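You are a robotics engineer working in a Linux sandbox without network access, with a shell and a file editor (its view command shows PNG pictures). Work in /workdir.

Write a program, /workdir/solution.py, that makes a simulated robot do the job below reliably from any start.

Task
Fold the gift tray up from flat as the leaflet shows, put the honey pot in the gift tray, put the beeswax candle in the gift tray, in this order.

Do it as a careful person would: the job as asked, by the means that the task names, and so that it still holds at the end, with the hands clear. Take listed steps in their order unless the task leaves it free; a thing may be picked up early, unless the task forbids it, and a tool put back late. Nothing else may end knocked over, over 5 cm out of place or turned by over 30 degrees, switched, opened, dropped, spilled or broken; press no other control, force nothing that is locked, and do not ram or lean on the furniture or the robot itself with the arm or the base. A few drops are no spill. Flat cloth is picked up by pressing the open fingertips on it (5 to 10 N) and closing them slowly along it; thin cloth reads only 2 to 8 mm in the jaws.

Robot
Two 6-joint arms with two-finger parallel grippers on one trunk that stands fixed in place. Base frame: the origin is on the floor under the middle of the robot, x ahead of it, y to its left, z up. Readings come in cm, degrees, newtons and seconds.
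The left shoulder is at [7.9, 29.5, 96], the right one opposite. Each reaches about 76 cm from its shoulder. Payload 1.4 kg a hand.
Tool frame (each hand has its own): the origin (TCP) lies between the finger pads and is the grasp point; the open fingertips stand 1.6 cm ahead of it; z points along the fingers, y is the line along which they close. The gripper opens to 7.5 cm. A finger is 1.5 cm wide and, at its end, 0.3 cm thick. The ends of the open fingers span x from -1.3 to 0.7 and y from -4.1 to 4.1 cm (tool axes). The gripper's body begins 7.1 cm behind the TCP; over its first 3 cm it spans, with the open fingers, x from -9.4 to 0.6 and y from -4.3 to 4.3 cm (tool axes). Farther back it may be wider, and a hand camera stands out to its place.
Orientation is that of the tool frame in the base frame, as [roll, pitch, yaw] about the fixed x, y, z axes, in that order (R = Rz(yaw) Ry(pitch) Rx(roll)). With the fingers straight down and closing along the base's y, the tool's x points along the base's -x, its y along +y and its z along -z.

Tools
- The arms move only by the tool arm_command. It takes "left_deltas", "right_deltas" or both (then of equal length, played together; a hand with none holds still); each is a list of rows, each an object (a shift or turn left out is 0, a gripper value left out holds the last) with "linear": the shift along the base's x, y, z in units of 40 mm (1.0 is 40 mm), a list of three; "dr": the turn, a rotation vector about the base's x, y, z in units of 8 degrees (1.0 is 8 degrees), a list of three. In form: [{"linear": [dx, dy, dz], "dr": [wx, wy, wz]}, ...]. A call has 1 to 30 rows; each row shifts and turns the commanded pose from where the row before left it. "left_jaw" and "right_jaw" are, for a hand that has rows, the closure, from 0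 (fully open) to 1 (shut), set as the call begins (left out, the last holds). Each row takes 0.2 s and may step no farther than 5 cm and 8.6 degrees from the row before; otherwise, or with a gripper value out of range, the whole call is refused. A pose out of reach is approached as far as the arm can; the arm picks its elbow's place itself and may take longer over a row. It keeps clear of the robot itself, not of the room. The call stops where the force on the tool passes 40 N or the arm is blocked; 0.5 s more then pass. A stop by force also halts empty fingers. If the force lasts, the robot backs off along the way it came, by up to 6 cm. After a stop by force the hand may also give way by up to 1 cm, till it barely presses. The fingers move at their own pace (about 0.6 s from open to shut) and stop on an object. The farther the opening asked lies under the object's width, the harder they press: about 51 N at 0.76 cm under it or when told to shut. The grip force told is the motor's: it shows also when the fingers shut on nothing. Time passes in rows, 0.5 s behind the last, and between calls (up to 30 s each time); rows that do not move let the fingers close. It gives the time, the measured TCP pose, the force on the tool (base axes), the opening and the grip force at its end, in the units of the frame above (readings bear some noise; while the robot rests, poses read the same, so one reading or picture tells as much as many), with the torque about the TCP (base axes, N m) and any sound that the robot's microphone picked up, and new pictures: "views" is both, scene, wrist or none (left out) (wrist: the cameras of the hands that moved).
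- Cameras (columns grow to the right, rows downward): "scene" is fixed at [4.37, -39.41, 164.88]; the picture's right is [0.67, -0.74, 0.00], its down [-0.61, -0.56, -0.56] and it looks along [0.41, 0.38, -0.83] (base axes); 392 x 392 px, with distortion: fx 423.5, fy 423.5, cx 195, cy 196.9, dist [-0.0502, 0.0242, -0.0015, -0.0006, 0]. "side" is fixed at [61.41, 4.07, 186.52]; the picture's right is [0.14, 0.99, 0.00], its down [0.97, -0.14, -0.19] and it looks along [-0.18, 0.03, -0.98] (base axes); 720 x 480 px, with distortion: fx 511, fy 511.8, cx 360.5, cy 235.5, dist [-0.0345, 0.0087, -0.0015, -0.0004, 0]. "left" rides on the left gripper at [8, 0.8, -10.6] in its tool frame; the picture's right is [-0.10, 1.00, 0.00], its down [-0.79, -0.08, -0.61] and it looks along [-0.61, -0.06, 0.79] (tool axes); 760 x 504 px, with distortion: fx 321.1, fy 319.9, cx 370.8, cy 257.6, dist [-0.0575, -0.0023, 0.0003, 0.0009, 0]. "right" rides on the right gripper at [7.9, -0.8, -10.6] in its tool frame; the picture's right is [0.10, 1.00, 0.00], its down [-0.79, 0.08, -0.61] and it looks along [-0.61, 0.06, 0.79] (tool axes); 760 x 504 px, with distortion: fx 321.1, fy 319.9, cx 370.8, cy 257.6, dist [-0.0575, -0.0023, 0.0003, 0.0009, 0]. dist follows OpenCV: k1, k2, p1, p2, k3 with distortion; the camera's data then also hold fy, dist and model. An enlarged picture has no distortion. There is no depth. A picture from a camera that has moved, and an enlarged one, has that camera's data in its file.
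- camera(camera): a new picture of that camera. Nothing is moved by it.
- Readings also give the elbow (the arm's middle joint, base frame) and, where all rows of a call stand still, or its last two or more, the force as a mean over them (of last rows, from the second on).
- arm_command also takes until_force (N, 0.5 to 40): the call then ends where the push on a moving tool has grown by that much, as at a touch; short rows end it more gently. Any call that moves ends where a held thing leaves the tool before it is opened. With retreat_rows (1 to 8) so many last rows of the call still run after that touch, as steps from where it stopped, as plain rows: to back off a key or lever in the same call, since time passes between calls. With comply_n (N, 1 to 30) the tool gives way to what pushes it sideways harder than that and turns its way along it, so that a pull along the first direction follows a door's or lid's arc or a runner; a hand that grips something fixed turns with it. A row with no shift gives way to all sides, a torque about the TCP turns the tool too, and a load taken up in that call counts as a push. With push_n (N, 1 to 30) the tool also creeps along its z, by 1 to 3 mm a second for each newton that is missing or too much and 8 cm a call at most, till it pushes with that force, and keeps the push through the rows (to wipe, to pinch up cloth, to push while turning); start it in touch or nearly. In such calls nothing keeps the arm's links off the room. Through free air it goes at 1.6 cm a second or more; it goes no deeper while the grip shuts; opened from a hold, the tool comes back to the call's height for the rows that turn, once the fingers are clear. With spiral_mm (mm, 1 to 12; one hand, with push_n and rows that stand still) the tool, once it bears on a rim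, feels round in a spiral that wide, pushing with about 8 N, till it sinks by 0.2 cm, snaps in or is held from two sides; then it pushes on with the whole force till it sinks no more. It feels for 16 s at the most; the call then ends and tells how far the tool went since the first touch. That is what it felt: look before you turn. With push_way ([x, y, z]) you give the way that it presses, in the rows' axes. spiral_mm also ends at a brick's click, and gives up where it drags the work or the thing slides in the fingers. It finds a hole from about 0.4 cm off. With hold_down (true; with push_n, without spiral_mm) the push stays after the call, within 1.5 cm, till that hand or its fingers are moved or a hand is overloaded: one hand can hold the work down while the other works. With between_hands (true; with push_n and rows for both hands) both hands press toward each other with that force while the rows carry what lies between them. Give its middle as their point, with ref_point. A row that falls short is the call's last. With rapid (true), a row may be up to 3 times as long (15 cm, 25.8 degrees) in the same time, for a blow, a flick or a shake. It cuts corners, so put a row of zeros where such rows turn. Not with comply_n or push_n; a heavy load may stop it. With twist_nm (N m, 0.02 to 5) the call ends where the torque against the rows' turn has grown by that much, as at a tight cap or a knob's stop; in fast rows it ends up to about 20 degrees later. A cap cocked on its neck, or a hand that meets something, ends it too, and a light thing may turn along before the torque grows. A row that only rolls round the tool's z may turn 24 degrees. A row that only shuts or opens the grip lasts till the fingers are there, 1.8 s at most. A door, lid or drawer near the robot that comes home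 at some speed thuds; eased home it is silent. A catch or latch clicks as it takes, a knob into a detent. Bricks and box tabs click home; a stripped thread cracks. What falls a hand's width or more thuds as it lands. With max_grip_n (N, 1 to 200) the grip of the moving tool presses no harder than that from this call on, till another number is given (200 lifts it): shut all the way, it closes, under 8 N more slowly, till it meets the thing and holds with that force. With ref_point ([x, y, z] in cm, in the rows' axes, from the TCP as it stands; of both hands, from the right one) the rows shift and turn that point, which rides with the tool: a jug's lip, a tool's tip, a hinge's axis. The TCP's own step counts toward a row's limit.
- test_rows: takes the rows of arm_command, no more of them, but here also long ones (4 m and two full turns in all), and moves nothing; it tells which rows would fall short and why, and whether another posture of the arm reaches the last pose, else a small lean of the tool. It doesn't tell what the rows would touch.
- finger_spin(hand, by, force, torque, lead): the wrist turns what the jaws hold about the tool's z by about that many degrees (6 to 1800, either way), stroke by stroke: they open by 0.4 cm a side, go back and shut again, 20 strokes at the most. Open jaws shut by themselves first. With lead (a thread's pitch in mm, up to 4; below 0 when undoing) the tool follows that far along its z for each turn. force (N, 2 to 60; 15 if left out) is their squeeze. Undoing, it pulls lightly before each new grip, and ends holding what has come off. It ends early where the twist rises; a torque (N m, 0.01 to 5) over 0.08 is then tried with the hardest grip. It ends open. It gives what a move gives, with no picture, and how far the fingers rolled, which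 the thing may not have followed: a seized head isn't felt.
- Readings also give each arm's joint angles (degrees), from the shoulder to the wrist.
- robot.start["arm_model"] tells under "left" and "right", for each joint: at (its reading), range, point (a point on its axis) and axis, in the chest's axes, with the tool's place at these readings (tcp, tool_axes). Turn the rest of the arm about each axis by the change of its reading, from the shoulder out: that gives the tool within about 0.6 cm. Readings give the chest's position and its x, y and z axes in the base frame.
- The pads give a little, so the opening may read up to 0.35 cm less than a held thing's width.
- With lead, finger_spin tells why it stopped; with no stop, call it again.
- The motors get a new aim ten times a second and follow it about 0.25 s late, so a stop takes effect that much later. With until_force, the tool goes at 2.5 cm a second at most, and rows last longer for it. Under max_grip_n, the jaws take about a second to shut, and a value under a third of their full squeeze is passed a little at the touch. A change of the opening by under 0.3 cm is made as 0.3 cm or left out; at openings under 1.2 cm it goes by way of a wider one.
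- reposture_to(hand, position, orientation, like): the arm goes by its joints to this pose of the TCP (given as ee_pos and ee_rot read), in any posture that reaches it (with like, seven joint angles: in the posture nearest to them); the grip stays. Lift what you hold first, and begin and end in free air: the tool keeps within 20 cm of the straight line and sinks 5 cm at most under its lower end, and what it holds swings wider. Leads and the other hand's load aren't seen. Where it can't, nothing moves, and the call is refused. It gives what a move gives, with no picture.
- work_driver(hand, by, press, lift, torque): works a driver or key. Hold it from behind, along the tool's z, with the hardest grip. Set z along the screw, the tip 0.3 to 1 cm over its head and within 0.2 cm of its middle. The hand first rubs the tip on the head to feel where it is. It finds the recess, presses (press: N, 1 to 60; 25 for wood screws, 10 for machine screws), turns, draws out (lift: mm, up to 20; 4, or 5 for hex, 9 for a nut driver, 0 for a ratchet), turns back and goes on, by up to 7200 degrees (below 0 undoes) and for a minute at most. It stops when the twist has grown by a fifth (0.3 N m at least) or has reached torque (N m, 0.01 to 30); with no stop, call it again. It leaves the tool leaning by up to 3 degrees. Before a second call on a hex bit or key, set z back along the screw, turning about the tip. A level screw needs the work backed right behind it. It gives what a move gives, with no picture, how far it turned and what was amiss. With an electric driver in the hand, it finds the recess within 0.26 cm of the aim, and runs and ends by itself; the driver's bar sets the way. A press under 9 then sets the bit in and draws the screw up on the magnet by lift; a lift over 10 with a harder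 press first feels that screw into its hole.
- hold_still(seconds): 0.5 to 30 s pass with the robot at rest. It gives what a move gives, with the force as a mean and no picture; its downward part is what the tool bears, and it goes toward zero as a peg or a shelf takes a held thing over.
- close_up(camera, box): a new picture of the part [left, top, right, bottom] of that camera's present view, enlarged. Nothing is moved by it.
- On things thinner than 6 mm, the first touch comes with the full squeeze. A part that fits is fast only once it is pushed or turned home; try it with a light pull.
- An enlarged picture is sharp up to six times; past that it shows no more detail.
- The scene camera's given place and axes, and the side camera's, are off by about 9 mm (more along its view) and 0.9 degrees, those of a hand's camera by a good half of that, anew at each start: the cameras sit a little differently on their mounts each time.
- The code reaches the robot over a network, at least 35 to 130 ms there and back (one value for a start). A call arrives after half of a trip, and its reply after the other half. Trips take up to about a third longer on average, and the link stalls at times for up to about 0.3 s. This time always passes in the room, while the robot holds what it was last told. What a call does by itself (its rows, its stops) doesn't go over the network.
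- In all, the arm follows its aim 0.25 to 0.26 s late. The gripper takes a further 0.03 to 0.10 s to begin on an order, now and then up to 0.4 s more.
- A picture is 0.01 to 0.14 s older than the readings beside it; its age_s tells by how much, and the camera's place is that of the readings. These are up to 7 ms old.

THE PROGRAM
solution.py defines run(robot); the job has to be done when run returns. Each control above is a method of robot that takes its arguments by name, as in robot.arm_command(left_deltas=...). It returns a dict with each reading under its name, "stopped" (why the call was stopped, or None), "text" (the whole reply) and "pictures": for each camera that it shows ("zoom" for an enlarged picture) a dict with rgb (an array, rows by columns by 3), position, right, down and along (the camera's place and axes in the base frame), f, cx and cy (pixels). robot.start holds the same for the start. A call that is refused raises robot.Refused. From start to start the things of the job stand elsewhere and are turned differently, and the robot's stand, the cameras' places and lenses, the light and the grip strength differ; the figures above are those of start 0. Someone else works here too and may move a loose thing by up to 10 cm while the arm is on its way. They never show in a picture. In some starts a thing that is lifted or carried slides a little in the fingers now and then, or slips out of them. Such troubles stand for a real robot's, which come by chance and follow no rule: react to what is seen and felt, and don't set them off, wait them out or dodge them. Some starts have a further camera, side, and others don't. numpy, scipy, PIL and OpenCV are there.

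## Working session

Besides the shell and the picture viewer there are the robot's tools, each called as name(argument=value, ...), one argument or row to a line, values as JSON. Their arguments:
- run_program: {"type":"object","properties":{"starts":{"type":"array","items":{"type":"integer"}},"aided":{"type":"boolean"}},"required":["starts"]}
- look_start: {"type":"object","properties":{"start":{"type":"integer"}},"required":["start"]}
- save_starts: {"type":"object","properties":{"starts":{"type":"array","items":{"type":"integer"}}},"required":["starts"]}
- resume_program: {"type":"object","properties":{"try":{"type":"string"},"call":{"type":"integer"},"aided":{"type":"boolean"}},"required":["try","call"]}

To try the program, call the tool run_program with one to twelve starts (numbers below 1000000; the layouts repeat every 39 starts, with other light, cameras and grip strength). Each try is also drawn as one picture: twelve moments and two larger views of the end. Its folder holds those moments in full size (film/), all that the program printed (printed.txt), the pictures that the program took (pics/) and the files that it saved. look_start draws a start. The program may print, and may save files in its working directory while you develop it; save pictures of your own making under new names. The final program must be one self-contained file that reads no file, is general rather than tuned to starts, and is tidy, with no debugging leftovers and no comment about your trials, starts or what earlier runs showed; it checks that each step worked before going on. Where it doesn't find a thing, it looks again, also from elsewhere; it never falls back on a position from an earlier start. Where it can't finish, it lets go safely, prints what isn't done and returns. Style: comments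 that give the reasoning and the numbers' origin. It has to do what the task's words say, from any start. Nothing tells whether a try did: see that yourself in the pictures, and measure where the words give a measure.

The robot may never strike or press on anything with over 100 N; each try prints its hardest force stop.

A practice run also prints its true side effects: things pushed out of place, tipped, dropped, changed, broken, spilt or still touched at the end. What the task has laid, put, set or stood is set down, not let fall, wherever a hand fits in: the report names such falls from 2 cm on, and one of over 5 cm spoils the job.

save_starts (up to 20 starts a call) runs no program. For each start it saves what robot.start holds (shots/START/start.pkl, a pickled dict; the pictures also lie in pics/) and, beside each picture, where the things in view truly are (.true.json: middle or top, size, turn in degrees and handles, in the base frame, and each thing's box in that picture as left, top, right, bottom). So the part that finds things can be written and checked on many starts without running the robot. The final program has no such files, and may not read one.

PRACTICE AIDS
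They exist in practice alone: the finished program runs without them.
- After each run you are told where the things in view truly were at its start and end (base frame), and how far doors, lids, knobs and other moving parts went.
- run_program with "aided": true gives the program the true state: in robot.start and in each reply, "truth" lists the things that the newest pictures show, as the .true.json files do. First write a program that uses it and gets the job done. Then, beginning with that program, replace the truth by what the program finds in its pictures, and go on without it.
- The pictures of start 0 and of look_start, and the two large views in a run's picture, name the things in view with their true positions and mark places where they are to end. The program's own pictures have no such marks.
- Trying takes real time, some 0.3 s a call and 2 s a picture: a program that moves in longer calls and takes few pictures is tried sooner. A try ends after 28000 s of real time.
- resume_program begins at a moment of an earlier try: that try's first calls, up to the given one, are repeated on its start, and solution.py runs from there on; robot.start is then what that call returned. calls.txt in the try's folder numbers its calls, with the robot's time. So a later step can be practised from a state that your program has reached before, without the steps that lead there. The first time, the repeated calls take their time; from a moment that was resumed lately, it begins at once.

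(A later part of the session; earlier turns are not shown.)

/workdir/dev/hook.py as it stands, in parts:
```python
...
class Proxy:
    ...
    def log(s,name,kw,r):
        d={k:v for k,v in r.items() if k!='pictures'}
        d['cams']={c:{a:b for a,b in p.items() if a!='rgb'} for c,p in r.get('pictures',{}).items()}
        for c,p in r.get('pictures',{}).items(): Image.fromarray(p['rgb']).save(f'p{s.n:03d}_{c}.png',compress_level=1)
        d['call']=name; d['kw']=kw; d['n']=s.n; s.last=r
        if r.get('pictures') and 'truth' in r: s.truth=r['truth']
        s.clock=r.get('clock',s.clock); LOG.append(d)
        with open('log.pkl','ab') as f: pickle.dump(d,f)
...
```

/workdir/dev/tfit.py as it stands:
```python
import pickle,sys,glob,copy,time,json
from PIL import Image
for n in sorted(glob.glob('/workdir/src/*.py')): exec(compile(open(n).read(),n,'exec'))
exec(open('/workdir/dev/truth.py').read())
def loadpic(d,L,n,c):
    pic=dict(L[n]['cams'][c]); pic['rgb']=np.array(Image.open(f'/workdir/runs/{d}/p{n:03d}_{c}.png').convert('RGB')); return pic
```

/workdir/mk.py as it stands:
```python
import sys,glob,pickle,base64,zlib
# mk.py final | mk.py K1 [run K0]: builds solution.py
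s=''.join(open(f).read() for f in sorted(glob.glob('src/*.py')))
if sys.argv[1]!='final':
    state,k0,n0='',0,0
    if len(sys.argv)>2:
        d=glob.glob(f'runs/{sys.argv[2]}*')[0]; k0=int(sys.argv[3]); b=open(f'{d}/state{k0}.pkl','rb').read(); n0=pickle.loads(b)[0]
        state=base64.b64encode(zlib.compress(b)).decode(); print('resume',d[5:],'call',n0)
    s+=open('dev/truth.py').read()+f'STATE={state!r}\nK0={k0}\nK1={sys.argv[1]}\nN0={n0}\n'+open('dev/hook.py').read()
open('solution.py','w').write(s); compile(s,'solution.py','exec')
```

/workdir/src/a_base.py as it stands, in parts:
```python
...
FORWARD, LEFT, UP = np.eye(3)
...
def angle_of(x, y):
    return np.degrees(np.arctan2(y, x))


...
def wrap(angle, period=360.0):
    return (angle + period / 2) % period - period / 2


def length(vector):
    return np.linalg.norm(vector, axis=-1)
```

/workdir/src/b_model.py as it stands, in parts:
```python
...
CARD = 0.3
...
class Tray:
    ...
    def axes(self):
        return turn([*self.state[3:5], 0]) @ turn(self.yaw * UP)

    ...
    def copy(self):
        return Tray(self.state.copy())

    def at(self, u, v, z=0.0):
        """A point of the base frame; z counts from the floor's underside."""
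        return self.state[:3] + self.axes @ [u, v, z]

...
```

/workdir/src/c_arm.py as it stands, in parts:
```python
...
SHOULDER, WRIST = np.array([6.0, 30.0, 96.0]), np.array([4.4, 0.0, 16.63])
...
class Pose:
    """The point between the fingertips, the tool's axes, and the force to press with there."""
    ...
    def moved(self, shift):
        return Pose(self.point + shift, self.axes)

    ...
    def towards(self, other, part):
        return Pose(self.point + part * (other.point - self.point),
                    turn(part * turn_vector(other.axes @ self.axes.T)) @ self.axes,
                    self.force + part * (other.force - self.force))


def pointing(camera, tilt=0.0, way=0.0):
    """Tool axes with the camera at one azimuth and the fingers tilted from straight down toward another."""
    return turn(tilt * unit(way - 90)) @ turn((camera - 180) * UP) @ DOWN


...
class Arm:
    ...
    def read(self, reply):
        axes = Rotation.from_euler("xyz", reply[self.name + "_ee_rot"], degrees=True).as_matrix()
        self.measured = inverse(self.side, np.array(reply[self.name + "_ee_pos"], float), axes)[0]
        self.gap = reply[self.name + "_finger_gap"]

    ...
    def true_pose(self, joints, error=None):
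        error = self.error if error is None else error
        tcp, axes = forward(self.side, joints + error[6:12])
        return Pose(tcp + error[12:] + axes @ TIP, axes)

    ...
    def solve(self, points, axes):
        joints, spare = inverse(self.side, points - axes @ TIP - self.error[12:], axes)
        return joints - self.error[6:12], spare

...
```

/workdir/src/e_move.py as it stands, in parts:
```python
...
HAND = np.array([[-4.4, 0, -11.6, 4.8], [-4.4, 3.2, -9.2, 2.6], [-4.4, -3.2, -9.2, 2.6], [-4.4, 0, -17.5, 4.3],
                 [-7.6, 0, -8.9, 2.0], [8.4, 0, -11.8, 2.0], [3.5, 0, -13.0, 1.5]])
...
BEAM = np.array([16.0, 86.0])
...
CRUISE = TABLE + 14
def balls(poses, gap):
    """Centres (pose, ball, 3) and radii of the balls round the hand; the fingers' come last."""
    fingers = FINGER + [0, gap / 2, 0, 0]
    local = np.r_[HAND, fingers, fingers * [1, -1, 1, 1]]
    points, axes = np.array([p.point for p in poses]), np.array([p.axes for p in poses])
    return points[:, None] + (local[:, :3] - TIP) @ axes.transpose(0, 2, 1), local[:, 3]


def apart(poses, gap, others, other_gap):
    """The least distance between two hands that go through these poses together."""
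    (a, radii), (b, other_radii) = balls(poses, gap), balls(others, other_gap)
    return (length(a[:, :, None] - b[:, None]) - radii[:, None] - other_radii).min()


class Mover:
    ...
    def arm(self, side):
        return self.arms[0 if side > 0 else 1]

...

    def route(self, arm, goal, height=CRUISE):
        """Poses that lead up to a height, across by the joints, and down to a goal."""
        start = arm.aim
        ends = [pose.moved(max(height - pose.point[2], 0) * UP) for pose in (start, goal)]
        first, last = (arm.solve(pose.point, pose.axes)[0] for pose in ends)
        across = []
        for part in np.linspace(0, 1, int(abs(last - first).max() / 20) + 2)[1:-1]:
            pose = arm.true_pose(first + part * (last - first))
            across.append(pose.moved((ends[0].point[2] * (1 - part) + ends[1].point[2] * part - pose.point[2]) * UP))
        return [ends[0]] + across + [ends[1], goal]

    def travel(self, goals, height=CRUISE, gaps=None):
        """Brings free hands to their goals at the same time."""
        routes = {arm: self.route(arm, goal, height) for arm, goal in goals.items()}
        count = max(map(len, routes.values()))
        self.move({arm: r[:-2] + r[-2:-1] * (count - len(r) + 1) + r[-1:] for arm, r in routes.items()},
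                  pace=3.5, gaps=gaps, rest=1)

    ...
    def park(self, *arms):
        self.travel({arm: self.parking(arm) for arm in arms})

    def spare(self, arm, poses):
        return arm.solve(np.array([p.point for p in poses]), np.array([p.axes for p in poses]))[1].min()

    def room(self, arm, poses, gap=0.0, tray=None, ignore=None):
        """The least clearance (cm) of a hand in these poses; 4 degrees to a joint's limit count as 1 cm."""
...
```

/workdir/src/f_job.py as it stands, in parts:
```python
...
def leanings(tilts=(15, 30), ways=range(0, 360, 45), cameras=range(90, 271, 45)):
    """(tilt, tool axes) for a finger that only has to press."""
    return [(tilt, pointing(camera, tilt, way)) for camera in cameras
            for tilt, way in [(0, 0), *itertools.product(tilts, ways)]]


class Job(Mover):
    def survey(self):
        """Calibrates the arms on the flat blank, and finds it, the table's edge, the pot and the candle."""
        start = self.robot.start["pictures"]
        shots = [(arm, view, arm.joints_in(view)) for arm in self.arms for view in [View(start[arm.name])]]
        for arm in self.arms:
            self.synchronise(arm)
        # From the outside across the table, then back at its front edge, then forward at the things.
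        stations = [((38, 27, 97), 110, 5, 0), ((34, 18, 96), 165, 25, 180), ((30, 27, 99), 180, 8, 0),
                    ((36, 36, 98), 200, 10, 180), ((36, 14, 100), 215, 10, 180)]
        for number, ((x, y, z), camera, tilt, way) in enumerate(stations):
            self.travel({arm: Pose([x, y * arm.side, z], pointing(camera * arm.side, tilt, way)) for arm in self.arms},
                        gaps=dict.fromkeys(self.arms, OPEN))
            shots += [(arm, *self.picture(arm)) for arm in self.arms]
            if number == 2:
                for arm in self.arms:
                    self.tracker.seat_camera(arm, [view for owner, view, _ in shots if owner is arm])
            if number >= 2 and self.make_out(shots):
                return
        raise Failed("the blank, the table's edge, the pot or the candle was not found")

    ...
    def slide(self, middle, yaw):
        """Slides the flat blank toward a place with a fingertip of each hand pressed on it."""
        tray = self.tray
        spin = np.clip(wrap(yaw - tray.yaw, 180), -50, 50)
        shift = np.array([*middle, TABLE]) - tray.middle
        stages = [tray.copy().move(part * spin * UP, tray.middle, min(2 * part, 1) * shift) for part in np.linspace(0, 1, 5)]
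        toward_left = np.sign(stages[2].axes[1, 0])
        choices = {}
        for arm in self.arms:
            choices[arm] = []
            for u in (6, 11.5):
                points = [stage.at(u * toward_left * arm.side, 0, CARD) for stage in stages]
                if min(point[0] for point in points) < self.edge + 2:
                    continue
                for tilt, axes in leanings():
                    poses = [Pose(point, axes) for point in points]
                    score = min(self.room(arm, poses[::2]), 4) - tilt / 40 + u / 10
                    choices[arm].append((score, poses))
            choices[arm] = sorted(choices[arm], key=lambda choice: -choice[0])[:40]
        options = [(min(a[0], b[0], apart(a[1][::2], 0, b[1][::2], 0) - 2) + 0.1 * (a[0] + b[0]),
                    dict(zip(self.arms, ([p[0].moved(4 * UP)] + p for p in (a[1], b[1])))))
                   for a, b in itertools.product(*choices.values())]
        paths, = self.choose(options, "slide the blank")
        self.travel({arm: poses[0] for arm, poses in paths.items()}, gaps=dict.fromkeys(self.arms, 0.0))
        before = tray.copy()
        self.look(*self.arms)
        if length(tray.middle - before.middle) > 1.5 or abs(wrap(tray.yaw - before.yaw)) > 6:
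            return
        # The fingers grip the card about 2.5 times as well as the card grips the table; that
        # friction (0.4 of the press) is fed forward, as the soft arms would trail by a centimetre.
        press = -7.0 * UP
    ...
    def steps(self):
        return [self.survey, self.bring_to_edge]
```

```bash
cd /workdir && python3 - <<'E'
import re
s=open('src/f_job.py').read()
s=s.replace("""stations = [((38, 27, 97), 110, 5, 0), ((34, 18, 96), 165, 25, 180), ((30, 27, 99), 180, 8, 0),
                    ((36, 36, 98), 200, 10, 180), ((36, 14, 100), 215, 10, 180)]""","""stations = [((38, 27, 97), 110, 5, 0), ((30, 18, 93), 165, 15, 180), ((30, 27, 99), 180, 8, 0),
                    ((34, 36, 95), 200, 4, 180), ((33, 16, 96), 215, 4, 180)]""")
open('src/f_job.py','w').write(s)
E
cat > dev/dry.py <<'E'
# dry run of the planning on all layouts: the tray does what the program expects
exec(open('/workdir/dev/tfit.py').read())
import traceback
LAY=np.load('/workdir/layouts.npy')
class Dry(Job):
    def __init__(s,k,verbose):
        class R: start=pickle.load(open(f'/workdir/shots/{k}/start.pkl','rb'))
        Job.__init__(s,R); s.k=k; s.log=[]; s.verbose=verbose; s.rows=0
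        _,edge,dx,y,yaw,px,py,cx,cy,*_=LAY[k]; s.edge=edge
        s.tray.state[[0,1,5]]=edge+dx,y,wrap(yaw,180)
        s.things={'honey pot':np.array([edge+px,py,74]),'beeswax candle':np.array([edge+cx,cy,74])}
        rng=np.random.default_rng(k+SEED)
        for a in s.arms: a.error[6:12]=rng.normal(size=6)*[1,1,1,1.5,1.5,2]*0.8
        s.park(*s.arms)
    def call(s,control,**kw):
        for a in s.arms:
            a.measured=a.planned.copy()
            if a.name+'_jaw' in kw: a.gap=max(0.2,7.5*(1-kw[a.name+'_jaw']))
        s.rows+=max([len(v) for k,v in kw.items() if 'deltas' in k]+[0])+2.5+5*kw.get('seconds',0)
        return {'stopped':None}
    def look(s,*a,**k): s.looks=getattr(s,'looks',0)+len(a); return []
    def allowed(s,paths): return True
    def choose(s,options,what,*a,**k):
        options=list(options); t=time.time()
        r=Job.choose(s,options,what,*a,**k); best=max(o[0] for o in options)
        s.log.append('%s %.1f'%(what.split()[0],best))
        if s.verbose: print('   ',what,len(options),'%.1f'%best,r[1:] or '',*[f'{arm.name[0]} {p[-1].point} cam{angle_of(*p[-1].axes[:2,0]):.0f} tilt{np.degrees(np.arccos(-p[-1].axes[2,2])):.0f} way{angle_of(*p[-1].axes[:2,2]):.0f}' for arm,p in r[0].items()])
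        return r
SEED=0
if __name__=='__main__':
    k1=int(sys.argv[1]); ks=[int(x) for x in sys.argv[2:]] or range(39)
    for k in ks:
        t=time.time(); j=Dry(k,len(ks)<3)
        try:
            for step in j.steps()[1:k1]: step()
            r='ok'
        except Failed as e:
            r='FAILED '+str(e)
            if len(ks)<3: traceback.print_exc()
        print(k,'e%.0f'%j.edge,r,'|',', '.join(j.log),'| %.0fs cpu %.0fs'%(j.rows*0.2,time.time()-t),flush=True)
E
python3 dev/dry.py 2
```

```text
0 e29 FAILED no posture was found to slide the blank | slide 5.4 | 12s cpu 0s
1 e22 FAILED no posture was found to slide the blank | slide 5.8, slide 5.7 | 21s cpu 0s
2 e14 FAILED no posture was found to slide the blank | slide 5.8, slide 5.3 | 22s cpu 0s
3 e22 ok | slide 5.8, slide 5.4 | 24s cpu 0s
4 e23 FAILED the left hand cannot reach | slide 5.8, slide 5.5 | 12s cpu 0s
5 e19 ok | slide 5.7, slide 5.1 | 24s cpu 0s
6 e32 ok | slide 5.5, slide 5.0 | 22s cpu 0s
7 e23 FAILED no posture was found to slide the blank | slide 5.8, slide 5.4 | 22s cpu 0s
8 e28 FAILED no posture was found to slide the blank | slide 5.8 | 13s cpu 0s
9 e24 ok | slide 5.8, slide 5.5 | 20s cpu 0s
10 e28 ok | slide 4.7 | 13s cpu 0s
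11 e27 FAILED no posture was found to slide the blank | slide 5.8, slide 5.4 | 24s cpu 0s
12 e27 FAILED no posture was found to slide the blank | slide 5.8, slide 5.4 | 19s cpu 0s
13 e28 FAILED no posture was found to slide the blank | slide 5.8 | 12s cpu 0s
14 e21 ok | slide 5.3, slide 5.1 | 24s cpu 0s
15 e29 FAILED no posture was found to slide the blank | slide 6.1, slide 5.8 | 25s cpu 0s
16 e18 FAILED no posture was found to slide the blank | slide 5.8, slide 5.5 | 20s cpu 0s
17 e28 FAILED no posture was found to slide the blank | slide 5.3 | 13s cpu 0s
18 e33 FAILED no posture was found to slide the blank | slide 5.8, slide 5.4 | 24s cpu 0s
19 e17 FAILED no posture was found to slide the blank | slide 5.5 | 12s cpu 0s
20 e22 FAILED no posture was found to slide the blank | slide 6.2, slide 5.7 | 24s cpu 0s
21 e23 ok | slide 5.8, slide 5.3 | 24s cpu 0s
22 e24 ok | slide 5.8, slide 5.3 | 24s cpu 0s
23 e16 FAILED no posture was found to slide the blank | slide 5.8, slide 5.3 | 25s cpu 0s
24 e34 ok | slide 5.4, slide 4.7 | 22s cpu 0s
25 e17 ok | slide 5.5, slide 4.7 | 20s cpu 0s
26 e19 ok | slide 5.8, slide 5.6, slide 5.2 | 29s cpu 0s
27 e24 ok | slide 6.2, slide 5.6 | 24s cpu 0s
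28 e32 FAILED the right hand cannot reach | slide 5.4 | 3s cpu 0s
29 e34 FAILED the right hand cannot reach | slide 4.7, slide 2.7 | 14s cpu 0s
30 e28 FAILED no posture was found to slide the blank | slide 5.4, slide 5.3 | 21s cpu 0s
31 e34 ok | slide 4.7, slide 4.4 | 23s cpu 0s
32 e24 ok | slide 5.8, slide 5.1 | 25s cpu 0s
33 e25 FAILED no posture was found to slide the blank | slide 5.8, slide 5.4 | 22s cpu 0s
34 e33 FAILED no posture was found to slide the blank | slide 5.8, slide 5.4 | 22s cpu 0s
35 e28 ok | slide 5.5, slide 5.1 | 25s cpu 0s
36 e22 FAILED the left hand cannot reach | slide 6.2 | 3s cpu 0s
37 e28 FAILED no posture was found to slide the blank | slide 5.8, slide 5.4 | 21s cpu 0s
38 e28 FAILED no posture was found to slide the blank | slide 5.4 | 12s cpu 0s
```

```bash
cd /workdir && ls -lt dev | head -30; ls runs; cat dev/e9.py 2>/dev/null | head -80
```

```text
total 88
-rw-r--r-- 1 agent agent 2102 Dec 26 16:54 dry.py
-rw-r--r-- 1 agent agent 4958 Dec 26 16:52 hook.py
-rw-r--r-- 1 agent agent 1432 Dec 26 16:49 truth.py
-rw-r--r-- 1 agent agent  342 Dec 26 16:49 tfit.py
-rw-r--r-- 1 agent agent 1261 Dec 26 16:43 e13.py
-rw-r--r-- 1 agent agent 1129 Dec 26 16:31 e12.py
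-rw-r--r-- 1 agent agent 1340 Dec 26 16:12 e11.py
-rw-r--r-- 1 agent agent 1143 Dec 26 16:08 e10.py
-rw-r--r-- 1 agent agent 1200 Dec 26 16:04 e9.py
-rw-r--r-- 1 agent agent 3035 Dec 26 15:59 imp.py
-rw-r--r-- 1 agent agent 2447 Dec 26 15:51 kin.py
-rw-r--r-- 1 agent agent 1812 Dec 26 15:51 e8.py
-rw-r--r-- 1 agent agent 1550 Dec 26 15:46 e7.py
-rw-r--r-- 1 agent agent  659 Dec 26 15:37 cam.py
-rw-r--r-- 1 agent agent 1219 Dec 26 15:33 e6.py
-rw-r--r-- 1 agent agent 1060 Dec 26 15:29 e5.py
-rw-r--r-- 1 agent agent 1593 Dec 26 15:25 e4.py
-rw-r--r-- 1 agent agent 1100 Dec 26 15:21 e3.py
-rw-r--r-- 1 agent agent 1090 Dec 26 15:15 e2.py
-rw-r--r-- 1 agent agent 1685 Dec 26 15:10 e1.py
-rw-r--r-- 1 agent agent 2324 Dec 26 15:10 lib0.py
003_start1
004_start37
005_start37
006_start37
007_start11
007_start15
007_start20
007_start37
008_start20
008_start37
009_start16
009_start26
009_start33
010_start18
011_start18
012_start18
013_start18
014_start18
015_start18
016_start18
017_start18
017_start33
017_start5
018_start2
019_start23
020_start18
020_start19
020_start2
020_start24
def run(robot):
    b=Bot(robot); b.cmd=CMD
    b.call('arm_command',right_deltas=[{}],views='both')
    T=Tray(b); A=Imp(b,'left'); B=Imp(b,'right')
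    Rb=ori(-80,30,10); sy=-np.sign(Rb[2,1]); B.tip=np.array([0.3,sy*3.75,1.6])
    B.go(T.P(-3,-13,6),Rb,jaw=0,step=2,rstep=7); B.rep(T)
    Ra=ori(150,35,-80)
    A.go(T.P(4,-1.5,3),Ra,jaw=1,step=3,rstep=7)
    A.go(T.P(4,-1.5,0.3),Ra,step=0.7)
    A.go(T.P(4,-1.5,0.3),Ra,[0,0,-14],step=0.7); A.rep(T)
    B.go(T.P(-3,-12.0,-1.8),Rb,step=1.5); B.rep(T)
    B.go(T.P(-3,-9.0,-1.8),Rb,step=1,views='both'); B.rep(T)
    def arc(a,r=3.5): return T.P(-3,-5.65-r*np.cos(np.radians(a)),r*np.sin(np.radians(a)))
    for a in (-10,10,30):
        B.go(arc(a),Rb,step=0.5,views='wrist'); B.rep(T,f'up{a}')
        B.go(arc(-28),Rb,step=0.5,wait=2,views='wrist'); B.rep(T,'down')
    for a in (45,60,75,90,105,120):
        B.path([(arc(x),Rb) for x in range(0,a+1,15)],step=0.7,views='wrist'); B.rep(T,f'up{a}')
        B.path([(arc(x),Rb) for x in range(a-15,-16,-15)],step=0.7,wait=2,views='wrist'); B.rep(T,'down')
    b.call('hold_still',seconds=10); b.call('camera',camera='side'); b.call('arm_command',right_deltas=[{}],views='both'); B.rep(T,'rest')
```

```bash
cd /workdir && python3 - <<'E'
s=open('src/e_move.py').read()
a=s.index("    def route(self"); b=s.index("    def travel(self")
s=s[:a]+'''    def above(self, arm, pose, height):
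        """The pose raised to a height, and eased toward a comfortable one as far as the joints need it."""
        raised = pose.moved(max(height - pose.point[2], 0) * UP)
        away = angle_of(*(pose.point - SHOULDER * [1, arm.side, 1])[:2])
        camera = away + 180 + np.clip(wrap(angle_of(*pose.axes[:2, 0]) - away - 180), -100, 100)
        easy = Pose(raised.point, pointing(camera, 15, away))
        eased = [raised.towards(easy, part) for part in np.linspace(0, 1, 9)]
        return max(eased, key=lambda candidate: min(self.spare(arm, [candidate]), 4))

    def route(self, arm, goal, height=CRUISE):
        """Poses that lead up to a height, across by the joints, and down to a goal."""
        ends = [self.above(arm, pose, height) for pose in (arm.aim, goal)]
        first, last = (arm.solve(pose.point, pose.axes)[0] for pose in ends)
        across = []
        for part in np.linspace(0, 1, int(abs(last - first).max() / 20) + 2)[1:-1]:
            pose = arm.true_pose(first + part * (last - first))
            pose.point[2] = ends[0].point[2] * (1 - part) + ends[1].point[2] * part
            across.append(self.above(arm, pose, height))
        return [ends[0]] + across + [ends[1], goal]

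'''+s[b:]
open('src/e_move.py','w').write(s)
s=open('src/f_job.py').read()
a=s.index("        toward_left = np.sign"); b=s.index("        paths, = self.choose")
s=s[:a]+'''        choices = {arm: [] for arm in self.arms}
        for arm, (u, v) in itertools.product(self.arms, itertools.product((-11.5, -6, 0, 6, 11.5), (-8.5, 0, 8.5))):
            points = np.array([stage.at(u, v, CARD) for stage in stages])
            if points[:, 0].min() > self.edge + 2 and (points[2] - stages[2].middle)[1] * arm.side > 4:
                postures = [(min(self.room(arm, poses[::2]), 3) - tilt / 40, poses) for tilt, axes in leanings()
                            for poses in [[Pose(point, axes) for point in points]]]
                choices[arm] += sorted(postures, key=lambda posture: -posture[0])[:5]
        # Fingers far apart and on opposite sides of the middle steer best.
        options = [(min(a, b, apart(left[::2], 0, right[::2], 0) - 3) + length(left[0].point - right[0].point) / 30
                    - length(left[0].point + right[0].point - 2 * tray.middle) / 20,
                    {arm: [poses[0].moved(4 * UP)] + poses for arm, poses in zip(self.arms, (left, right))})
                   for (a, left), (b, right) in itertools.product(*choices.values())]
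'''+s[b:]
open('src/f_job.py','w').write(s)
E
python3 dev/dry.py 2 | cut -c1-110
cat > t.py <<'E'
exec(open('dev/dry.py').read().split("if __name__")[0])
j=Dry(2,0); j.things={}; a=j.arms[0]; a.error[:]=0; j.edge=None
for cam,tilt,way in [(180,20,180),(180,30,180),(180,40,180),(180,0,0),(90,30,180),(180,55,-90),(180,30,0),(180,45,0)]:
    for x in np.arange(8,40,0.5):
        c,r=balls([Pose([x,12,73.5],pointing(cam,tilt,way))],0); c=c[:,:len(HAND)]; r=r[:len(HAND)]
        if (length(np.maximum(c[...,::2]-BEAM,0))-r).min()+1>0: print(cam,tilt,way,x,j.spare(a,[Pose([x,12,73.5],pointing(cam,tilt,way))])); break
E
python3 t.py
```

```text
0 e29 ok | slide 3.5, slide 3.7 | 26s cpu 0s
1 e22 ok | slide 3.9, slide 3.9, slide 3.7 | 32s cpu 1s
2 e14 ok | slide 3.9, slide 3.7, slide 3.2 | 26s cpu 1s
3 e22 ok | slide 3.9, slide 3.7 | 19s cpu 0s
4 e23 ok | slide 3.9, slide 3.7 | 25s cpu 0s
5 e19 ok | slide 3.9, slide 3.5 | 23s cpu 0s
6 e32 ok | slide 3.9, slide 3.7 | 25s cpu 0s
7 e23 ok | slide 3.9, slide 3.7, slide 3.7 | 34s cpu 1s
8 e28 ok | slide 3.9, slide 3.7 | 25s cpu 0s
9 e24 ok | slide 3.9, slide 3.7 | 21s cpu 0s
10 e28 ok | slide 3.5 | 11s cpu 0s
11 e27 ok | slide 3.7, slide 3.7, slide 3.7 | 34s cpu 1s
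12 e27 ok | slide 3.9, slide 3.7, slide 3.7 | 27s cpu 1s
13 e28 ok | slide 3.9, slide 3.7 | 18s cpu 0s
14 e21 ok | slide 3.9, slide 3.7 | 22s cpu 0s
15 e29 ok | slide 3.7, slide 3.9, slide 3.7 | 36s cpu 1s
16 e18 ok | slide 3.9, slide 3.7, slide 3.5 | 29s cpu 1s
17 e28 ok | slide 3.3, slide 3.7 | 22s cpu 0s
18 e33 ok | slide 3.5, slide 3.7, slide 3.7 | 32s cpu 1s
19 e17 ok | slide 3.7, slide 3.3 | 23s cpu 0s
20 e22 ok | slide 3.7, slide 3.9, slide 3.7 | 34s cpu 1s
21 e23 ok | slide 3.9, slide 3.7 | 20s cpu 0s
22 e24 ok | slide 3.9, slide 3.7 | 21s cpu 0s
23 e16 ok | slide 3.9, slide 3.7, slide 3.3 | 32s cpu 1s
24 e34 ok | slide 3.5, slide 3.4 | 25s cpu 0s
25 e17 ok | slide 3.7, slide 3.3 | 22s cpu 0s
26 e19 ok | slide 3.9, slide 3.7, slide 3.5 | 28s cpu 0s
27 e24 ok | slide 3.9, slide 3.7 | 24s cpu 0s
28 e32 ok | slide 3.5, slide 3.7 | 20s cpu 0s
29 e34 ok | slide 3.3, slide 3.7 | 26s cpu 0s
30 e28 ok | slide 3.9, slide 3.7, slide 3.7 | 37s cpu 1s
31 e34 ok | slide 3.3, slide 3.5 | 24s cpu 0s
32 e24 ok | slide 3.9, slide 3.7 | 21s cpu 0s
33 e25 ok | slide 3.9, slide 3.7, slide 3.7 | 31s cpu 1s
34 e33 ok | slide 3.5, slide 3.7, slide 3.7 | 27s cpu 1s
35 e28 ok | slide 3.5, slide 3.7 | 25s cpu 0s
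36 e22 ok | slide 3.7, slide 3.9, slide 3.7 | 34s cpu 1s
37 e28 ok | slide 3.5, slide 3.5, slide 3.7 | 34s cpu 1s
38 e28 ok | slide 3.5, slide 3.7 | 21s cpu 0s
180 20 180 11.0 35.52188771058351
180 30 180 9.5 39.98334864998108
180 40 180 8.0 44.766373779932906
180 0 0 25.0 46.7179804514613
90 30 180 15.0 48.44318567441877
180 55 -90 25.5 30.684071468076553
180 30 0 31.0 31.85416256822475
180 45 0 32.5 23.23526608429259
```

```bash
cd /workdir && python3 mk.py 2
```

```text
(no output)
```

run_program(
  starts=[2,24],
  aided=true,
)

```text
start 2: the program ran to its end; ended at 86 s after 75 calls; force stops 0; side effects: none; picture: runs/021_start2/film.png
truly, at the start (base frame, cm): gift tray middle [33.9, 6.9, 74.1], turned -105.0 degrees; honey pot middle [45.4, 44.2, 77.2], turned -106.0 degrees; gift tray inside top [34.3, 6.8, 74.3], turned -105.0 degrees; beeswax candle middle [41.1, -25.5, 76.7], turned -105.0 degrees; gift tray right wall top middle [30.2, -7.1, 74.1], turned to -0.0 degrees (shut 90.0, open 0.0); gift tray right inner wall middle [29.5, -9.9, 74.1], turned to -0.0 degrees (shut 90.0, open 0.0); gift tray left wall top middle [37.7, 20.9, 74.1], turned to -0.0 degrees (shut 90.0, open 0.0); gift tray right outer wall middle [31.0, -4.2, 74.1], turned to 0.0 degrees (shut 90.0, open 0.0); gift tray left outer wall middle [36.9, 18.1, 74.1], turned to 0.0 degrees (shut 90.0, open 0.0); gift tray left inner wall middle [38.4, 23.8, 74.1], turned to -0.0 degrees (shut 90.0, open 0.0); gift tray left front ear middle [28.9, 19.6, 74.1], turned to -0.0 degrees (shut 90.0, open 0.0); gift tray right back ear middle [39.0, -5.8, 74.1], turned to -0.0 degrees (shut 90.0, open 0.0); gift tray right front ear middle [23.2,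 -1.6, 74.1], turned to -0.0 degrees (shut 90.0, open 0.0); gift tray left back ear middle [44.7, 15.4, 74.1], turned to 0.0 degrees (shut 90.0, open 0.0); gift tray front wall middle [25.9, 9.1, 74.1], turned to -0.0 degrees (shut 90.0, open 0.0); gift tray back wall middle [42.0, 4.8, 74.1], turned to -0.0 degrees (shut 90.0, open 0.0)
truly, at the end (base frame, cm): gift tray middle [29.2, 8.8, 74.2], turned -169.0 degrees; honey pot middle [45.4, 44.2, 77.2], turned -106.0 degrees; gift tray inside top [29.3, 8.4, 74.3], turned -169.0 degrees; beeswax candle middle [41.1, -25.5, 76.7], turned -105.0 degrees; gift tray front wall middle [27.7, 16.9, 74.1], turned to -0.0 degrees (shut 90.0, open 0.0); gift tray back wall middle [30.8, 0.6, 74.2], turned to -0.0 degrees (shut 90.0, open 0.0); gift tray left back ear middle [41.5, 2.7, 74.2], turned to 0.9 degrees (shut 90.0, open 0.0); gift tray left front ear middle [38.5, 18.8, 74.2], turned to 0.3 degrees (shut 90.0, open 0.0); gift tray right front ear middle [17.0, 14.8, 74.2], turned to 0.8 degrees (shut 90.0, open 0.0); gift tray left outer wall middle [40.5, 10.9, 74.2], turned to 0.1 degrees (shut 90.0, open 0.0); gift tray right back ear middle [20.0, -1.3, 74.2], turned to 0.4 degrees (shut 90.0, open 0.0); gift tray left wall top middle [43.5, 11.4, 74.2], turned to -0.0 degrees (shut 90.0, open 0.0); gift tray right outer wall middle [17.9, 6.7, 74.2], turned to -0.0 degrees (shut 90.0, open 0.0); gift tray left inner wall middle [46.4, 12.0, 74.2], turned to -0.0 degrees (shut 90.0, open 0.0); gift tray right wall top middle [15.0, 6.1, 74.2], turned to 0.2 degrees (shut 90.0, open 0.0); gift tray right inner wall middle [12.1, 5.6, 74.2], turned to -0.0 degrees (shut 90.0, open 0.0)
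truly, parts that move: gift tray right wall top turns from 90 (shut) to 0 (open) degrees: -0 at the start, -0 to 0.5 on the way, 0.2 at the end; gift tray right inner wall turns from 90 (shut) to 0 (open) degrees: -0 at the start, -0 to -0 on the way, -0 at the end; gift tray left wall top turns from 90 (shut) to 0 (open) degrees: -0 at the start, -0 to -0 on the way, -0 at the end; gift tray right outer wall turns from 90 (shut) to 0 (open) degrees: 0 at the start, 0 to 0.2 on the way, -0 at the end; gift tray left outer wall turns from 90 (shut) to 0 (open) degrees: 0 at the start, 0 to 0.1 on the way, 0.1 at the end; gift tray left inner wall turns from 90 (shut) to 0 (open) degrees: -0 at the start, -0 to -0 on the way, -0 at the end; gift tray left front ear turns from 90 (shut) to 0 (open) degrees: -0 at the start, -0.1 to 0.3 on the way, 0.3 at the end; gift tray right back ear turns from 90 (shut) to 0 (open) degrees: -0 at the start, -0.1 to 0.4 on the way, 0.4 at the end
FAILED in step 1 the blank could not be brought to the table's edge

start 24: the program ran to its end; ended at 39 s after 32 calls; force stops 0; side effects: none; picture: runs/021_start24/film.png
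truly, at the start (base frame, cm): gift tray middle [51.2, 7.3, 74.1], turned -63.0 degrees; honey pot middle [59.0, 31.5, 77.2], turned -112.0 degrees; gift tray inside top [51.6, 7.5, 74.3], turned -63.0 degrees; beeswax candle middle [55.6, -30.4, 76.7], turned -127.0 degrees; gift tray left inner wall middle [43.3, 22.9, 74.1], turned to -0.0 degrees (shut 90.0, open 0.0); gift tray left wall top middle [44.7, 20.2, 74.1], turned to -0.0 degrees (shut 90.0, open 0.0)
truly, at the end (base frame, cm): gift tray middle [47.2, 1.1, 74.2], turned -5.0 degrees; honey pot middle [59.0, 31.5, 77.2], turned -112.0 degrees; gift tray inside top [47.2, 1.5, 74.3], turned -5.0 degrees; beeswax candle middle [55.6, -30.4, 76.7], turned -127.0 degrees; gift tray left back ear middle [37.0, 10.2, 74.2], turned to 0.0 degrees (shut 90.0, open 0.0); gift tray right front ear middle [57.4, -8.0, 74.2], turned to -0.0 degrees (shut 90.0, open 0.0); gift tray left outer wall middle [35.7, 2.1, 74.2], turned to 0.1 degrees (shut 90.0, open 0.0); gift tray left wall top middle [32.7, 2.4, 74.2], turned to 0.1 degrees (shut 90.0, open 0.0); gift tray front wall middle [46.4, -7.2, 74.2], turned to -0.0 degrees (shut 90.0, open 0.0); gift tray left inner wall middle [29.8, 2.6, 74.2], turned to -0.0 degrees (shut 90.0, open 0.0); gift tray right outer wall middle [58.6, 0.1, 74.2], turned to 0.1 degrees (shut 90.0, open 0.0); gift tray right wall top middle [61.6, -0.2, 74.2], turned to 0.0 degrees (shut 90.0, open 0.0); gift tray back wall middle [47.9, 9.4, 74.2], turned to 0.1 degrees (shut 90.0, open 0.0); gift tray right inner wall middle [64.5, -0.4, 74.2], turned to 0.0 degrees (shut 90.0, open 0.0); gift tray left front ear middle [35.5, -6.1, 74.2], turned to 0.2 degrees (shut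 90.0, open 0.0); gift tray right back ear middle [58.8, 8.3, 74.2], turned to 0.3 degrees (shut 90.0, open 0.0)
truly, parts that move: gift tray left inner wall turns from 90 (shut) to 0 (open) degrees: -0 at the start, -0 to -0 on the way, -0 at the end; gift tray left wall top turns from 90 (shut) to 0 (open) degrees: -0 at the start, -0 to 0.1 on the way, 0.1 at the end; gift tray left outer wall turns from 90 (shut) to 0 (open) degrees: 0 at the start, 0 to 0.1 on the way, 0.1 at the end; gift tray left front ear turns from 90 (shut) to 0 (open) degrees: -0 at the start, -0 to 0.2 on the way, 0.2 at the end; gift tray left back ear turns from 90 (shut) to 0 (open) degrees: 0 at the start, -0.1 to 0 on the way, 0 at the end; gift tray right front ear turns from 90 (shut) to 0 (open) degrees: -0 at the start, -0.1 to -0 on the way, -0 at the end; gift tray front wall turns from 90 (shut) to 0 (open) degrees: -0 at the start, -0.1 to -0 on the way, -0 at the end; gift tray back wall turns from 90 (shut) to 0 (open) degrees: -0 at the start, -0 to 0.1 on the way, 0.1 at the end
FAILED in step 1 a move ended early (left hand out of reach, approached as far as the arm can)
```

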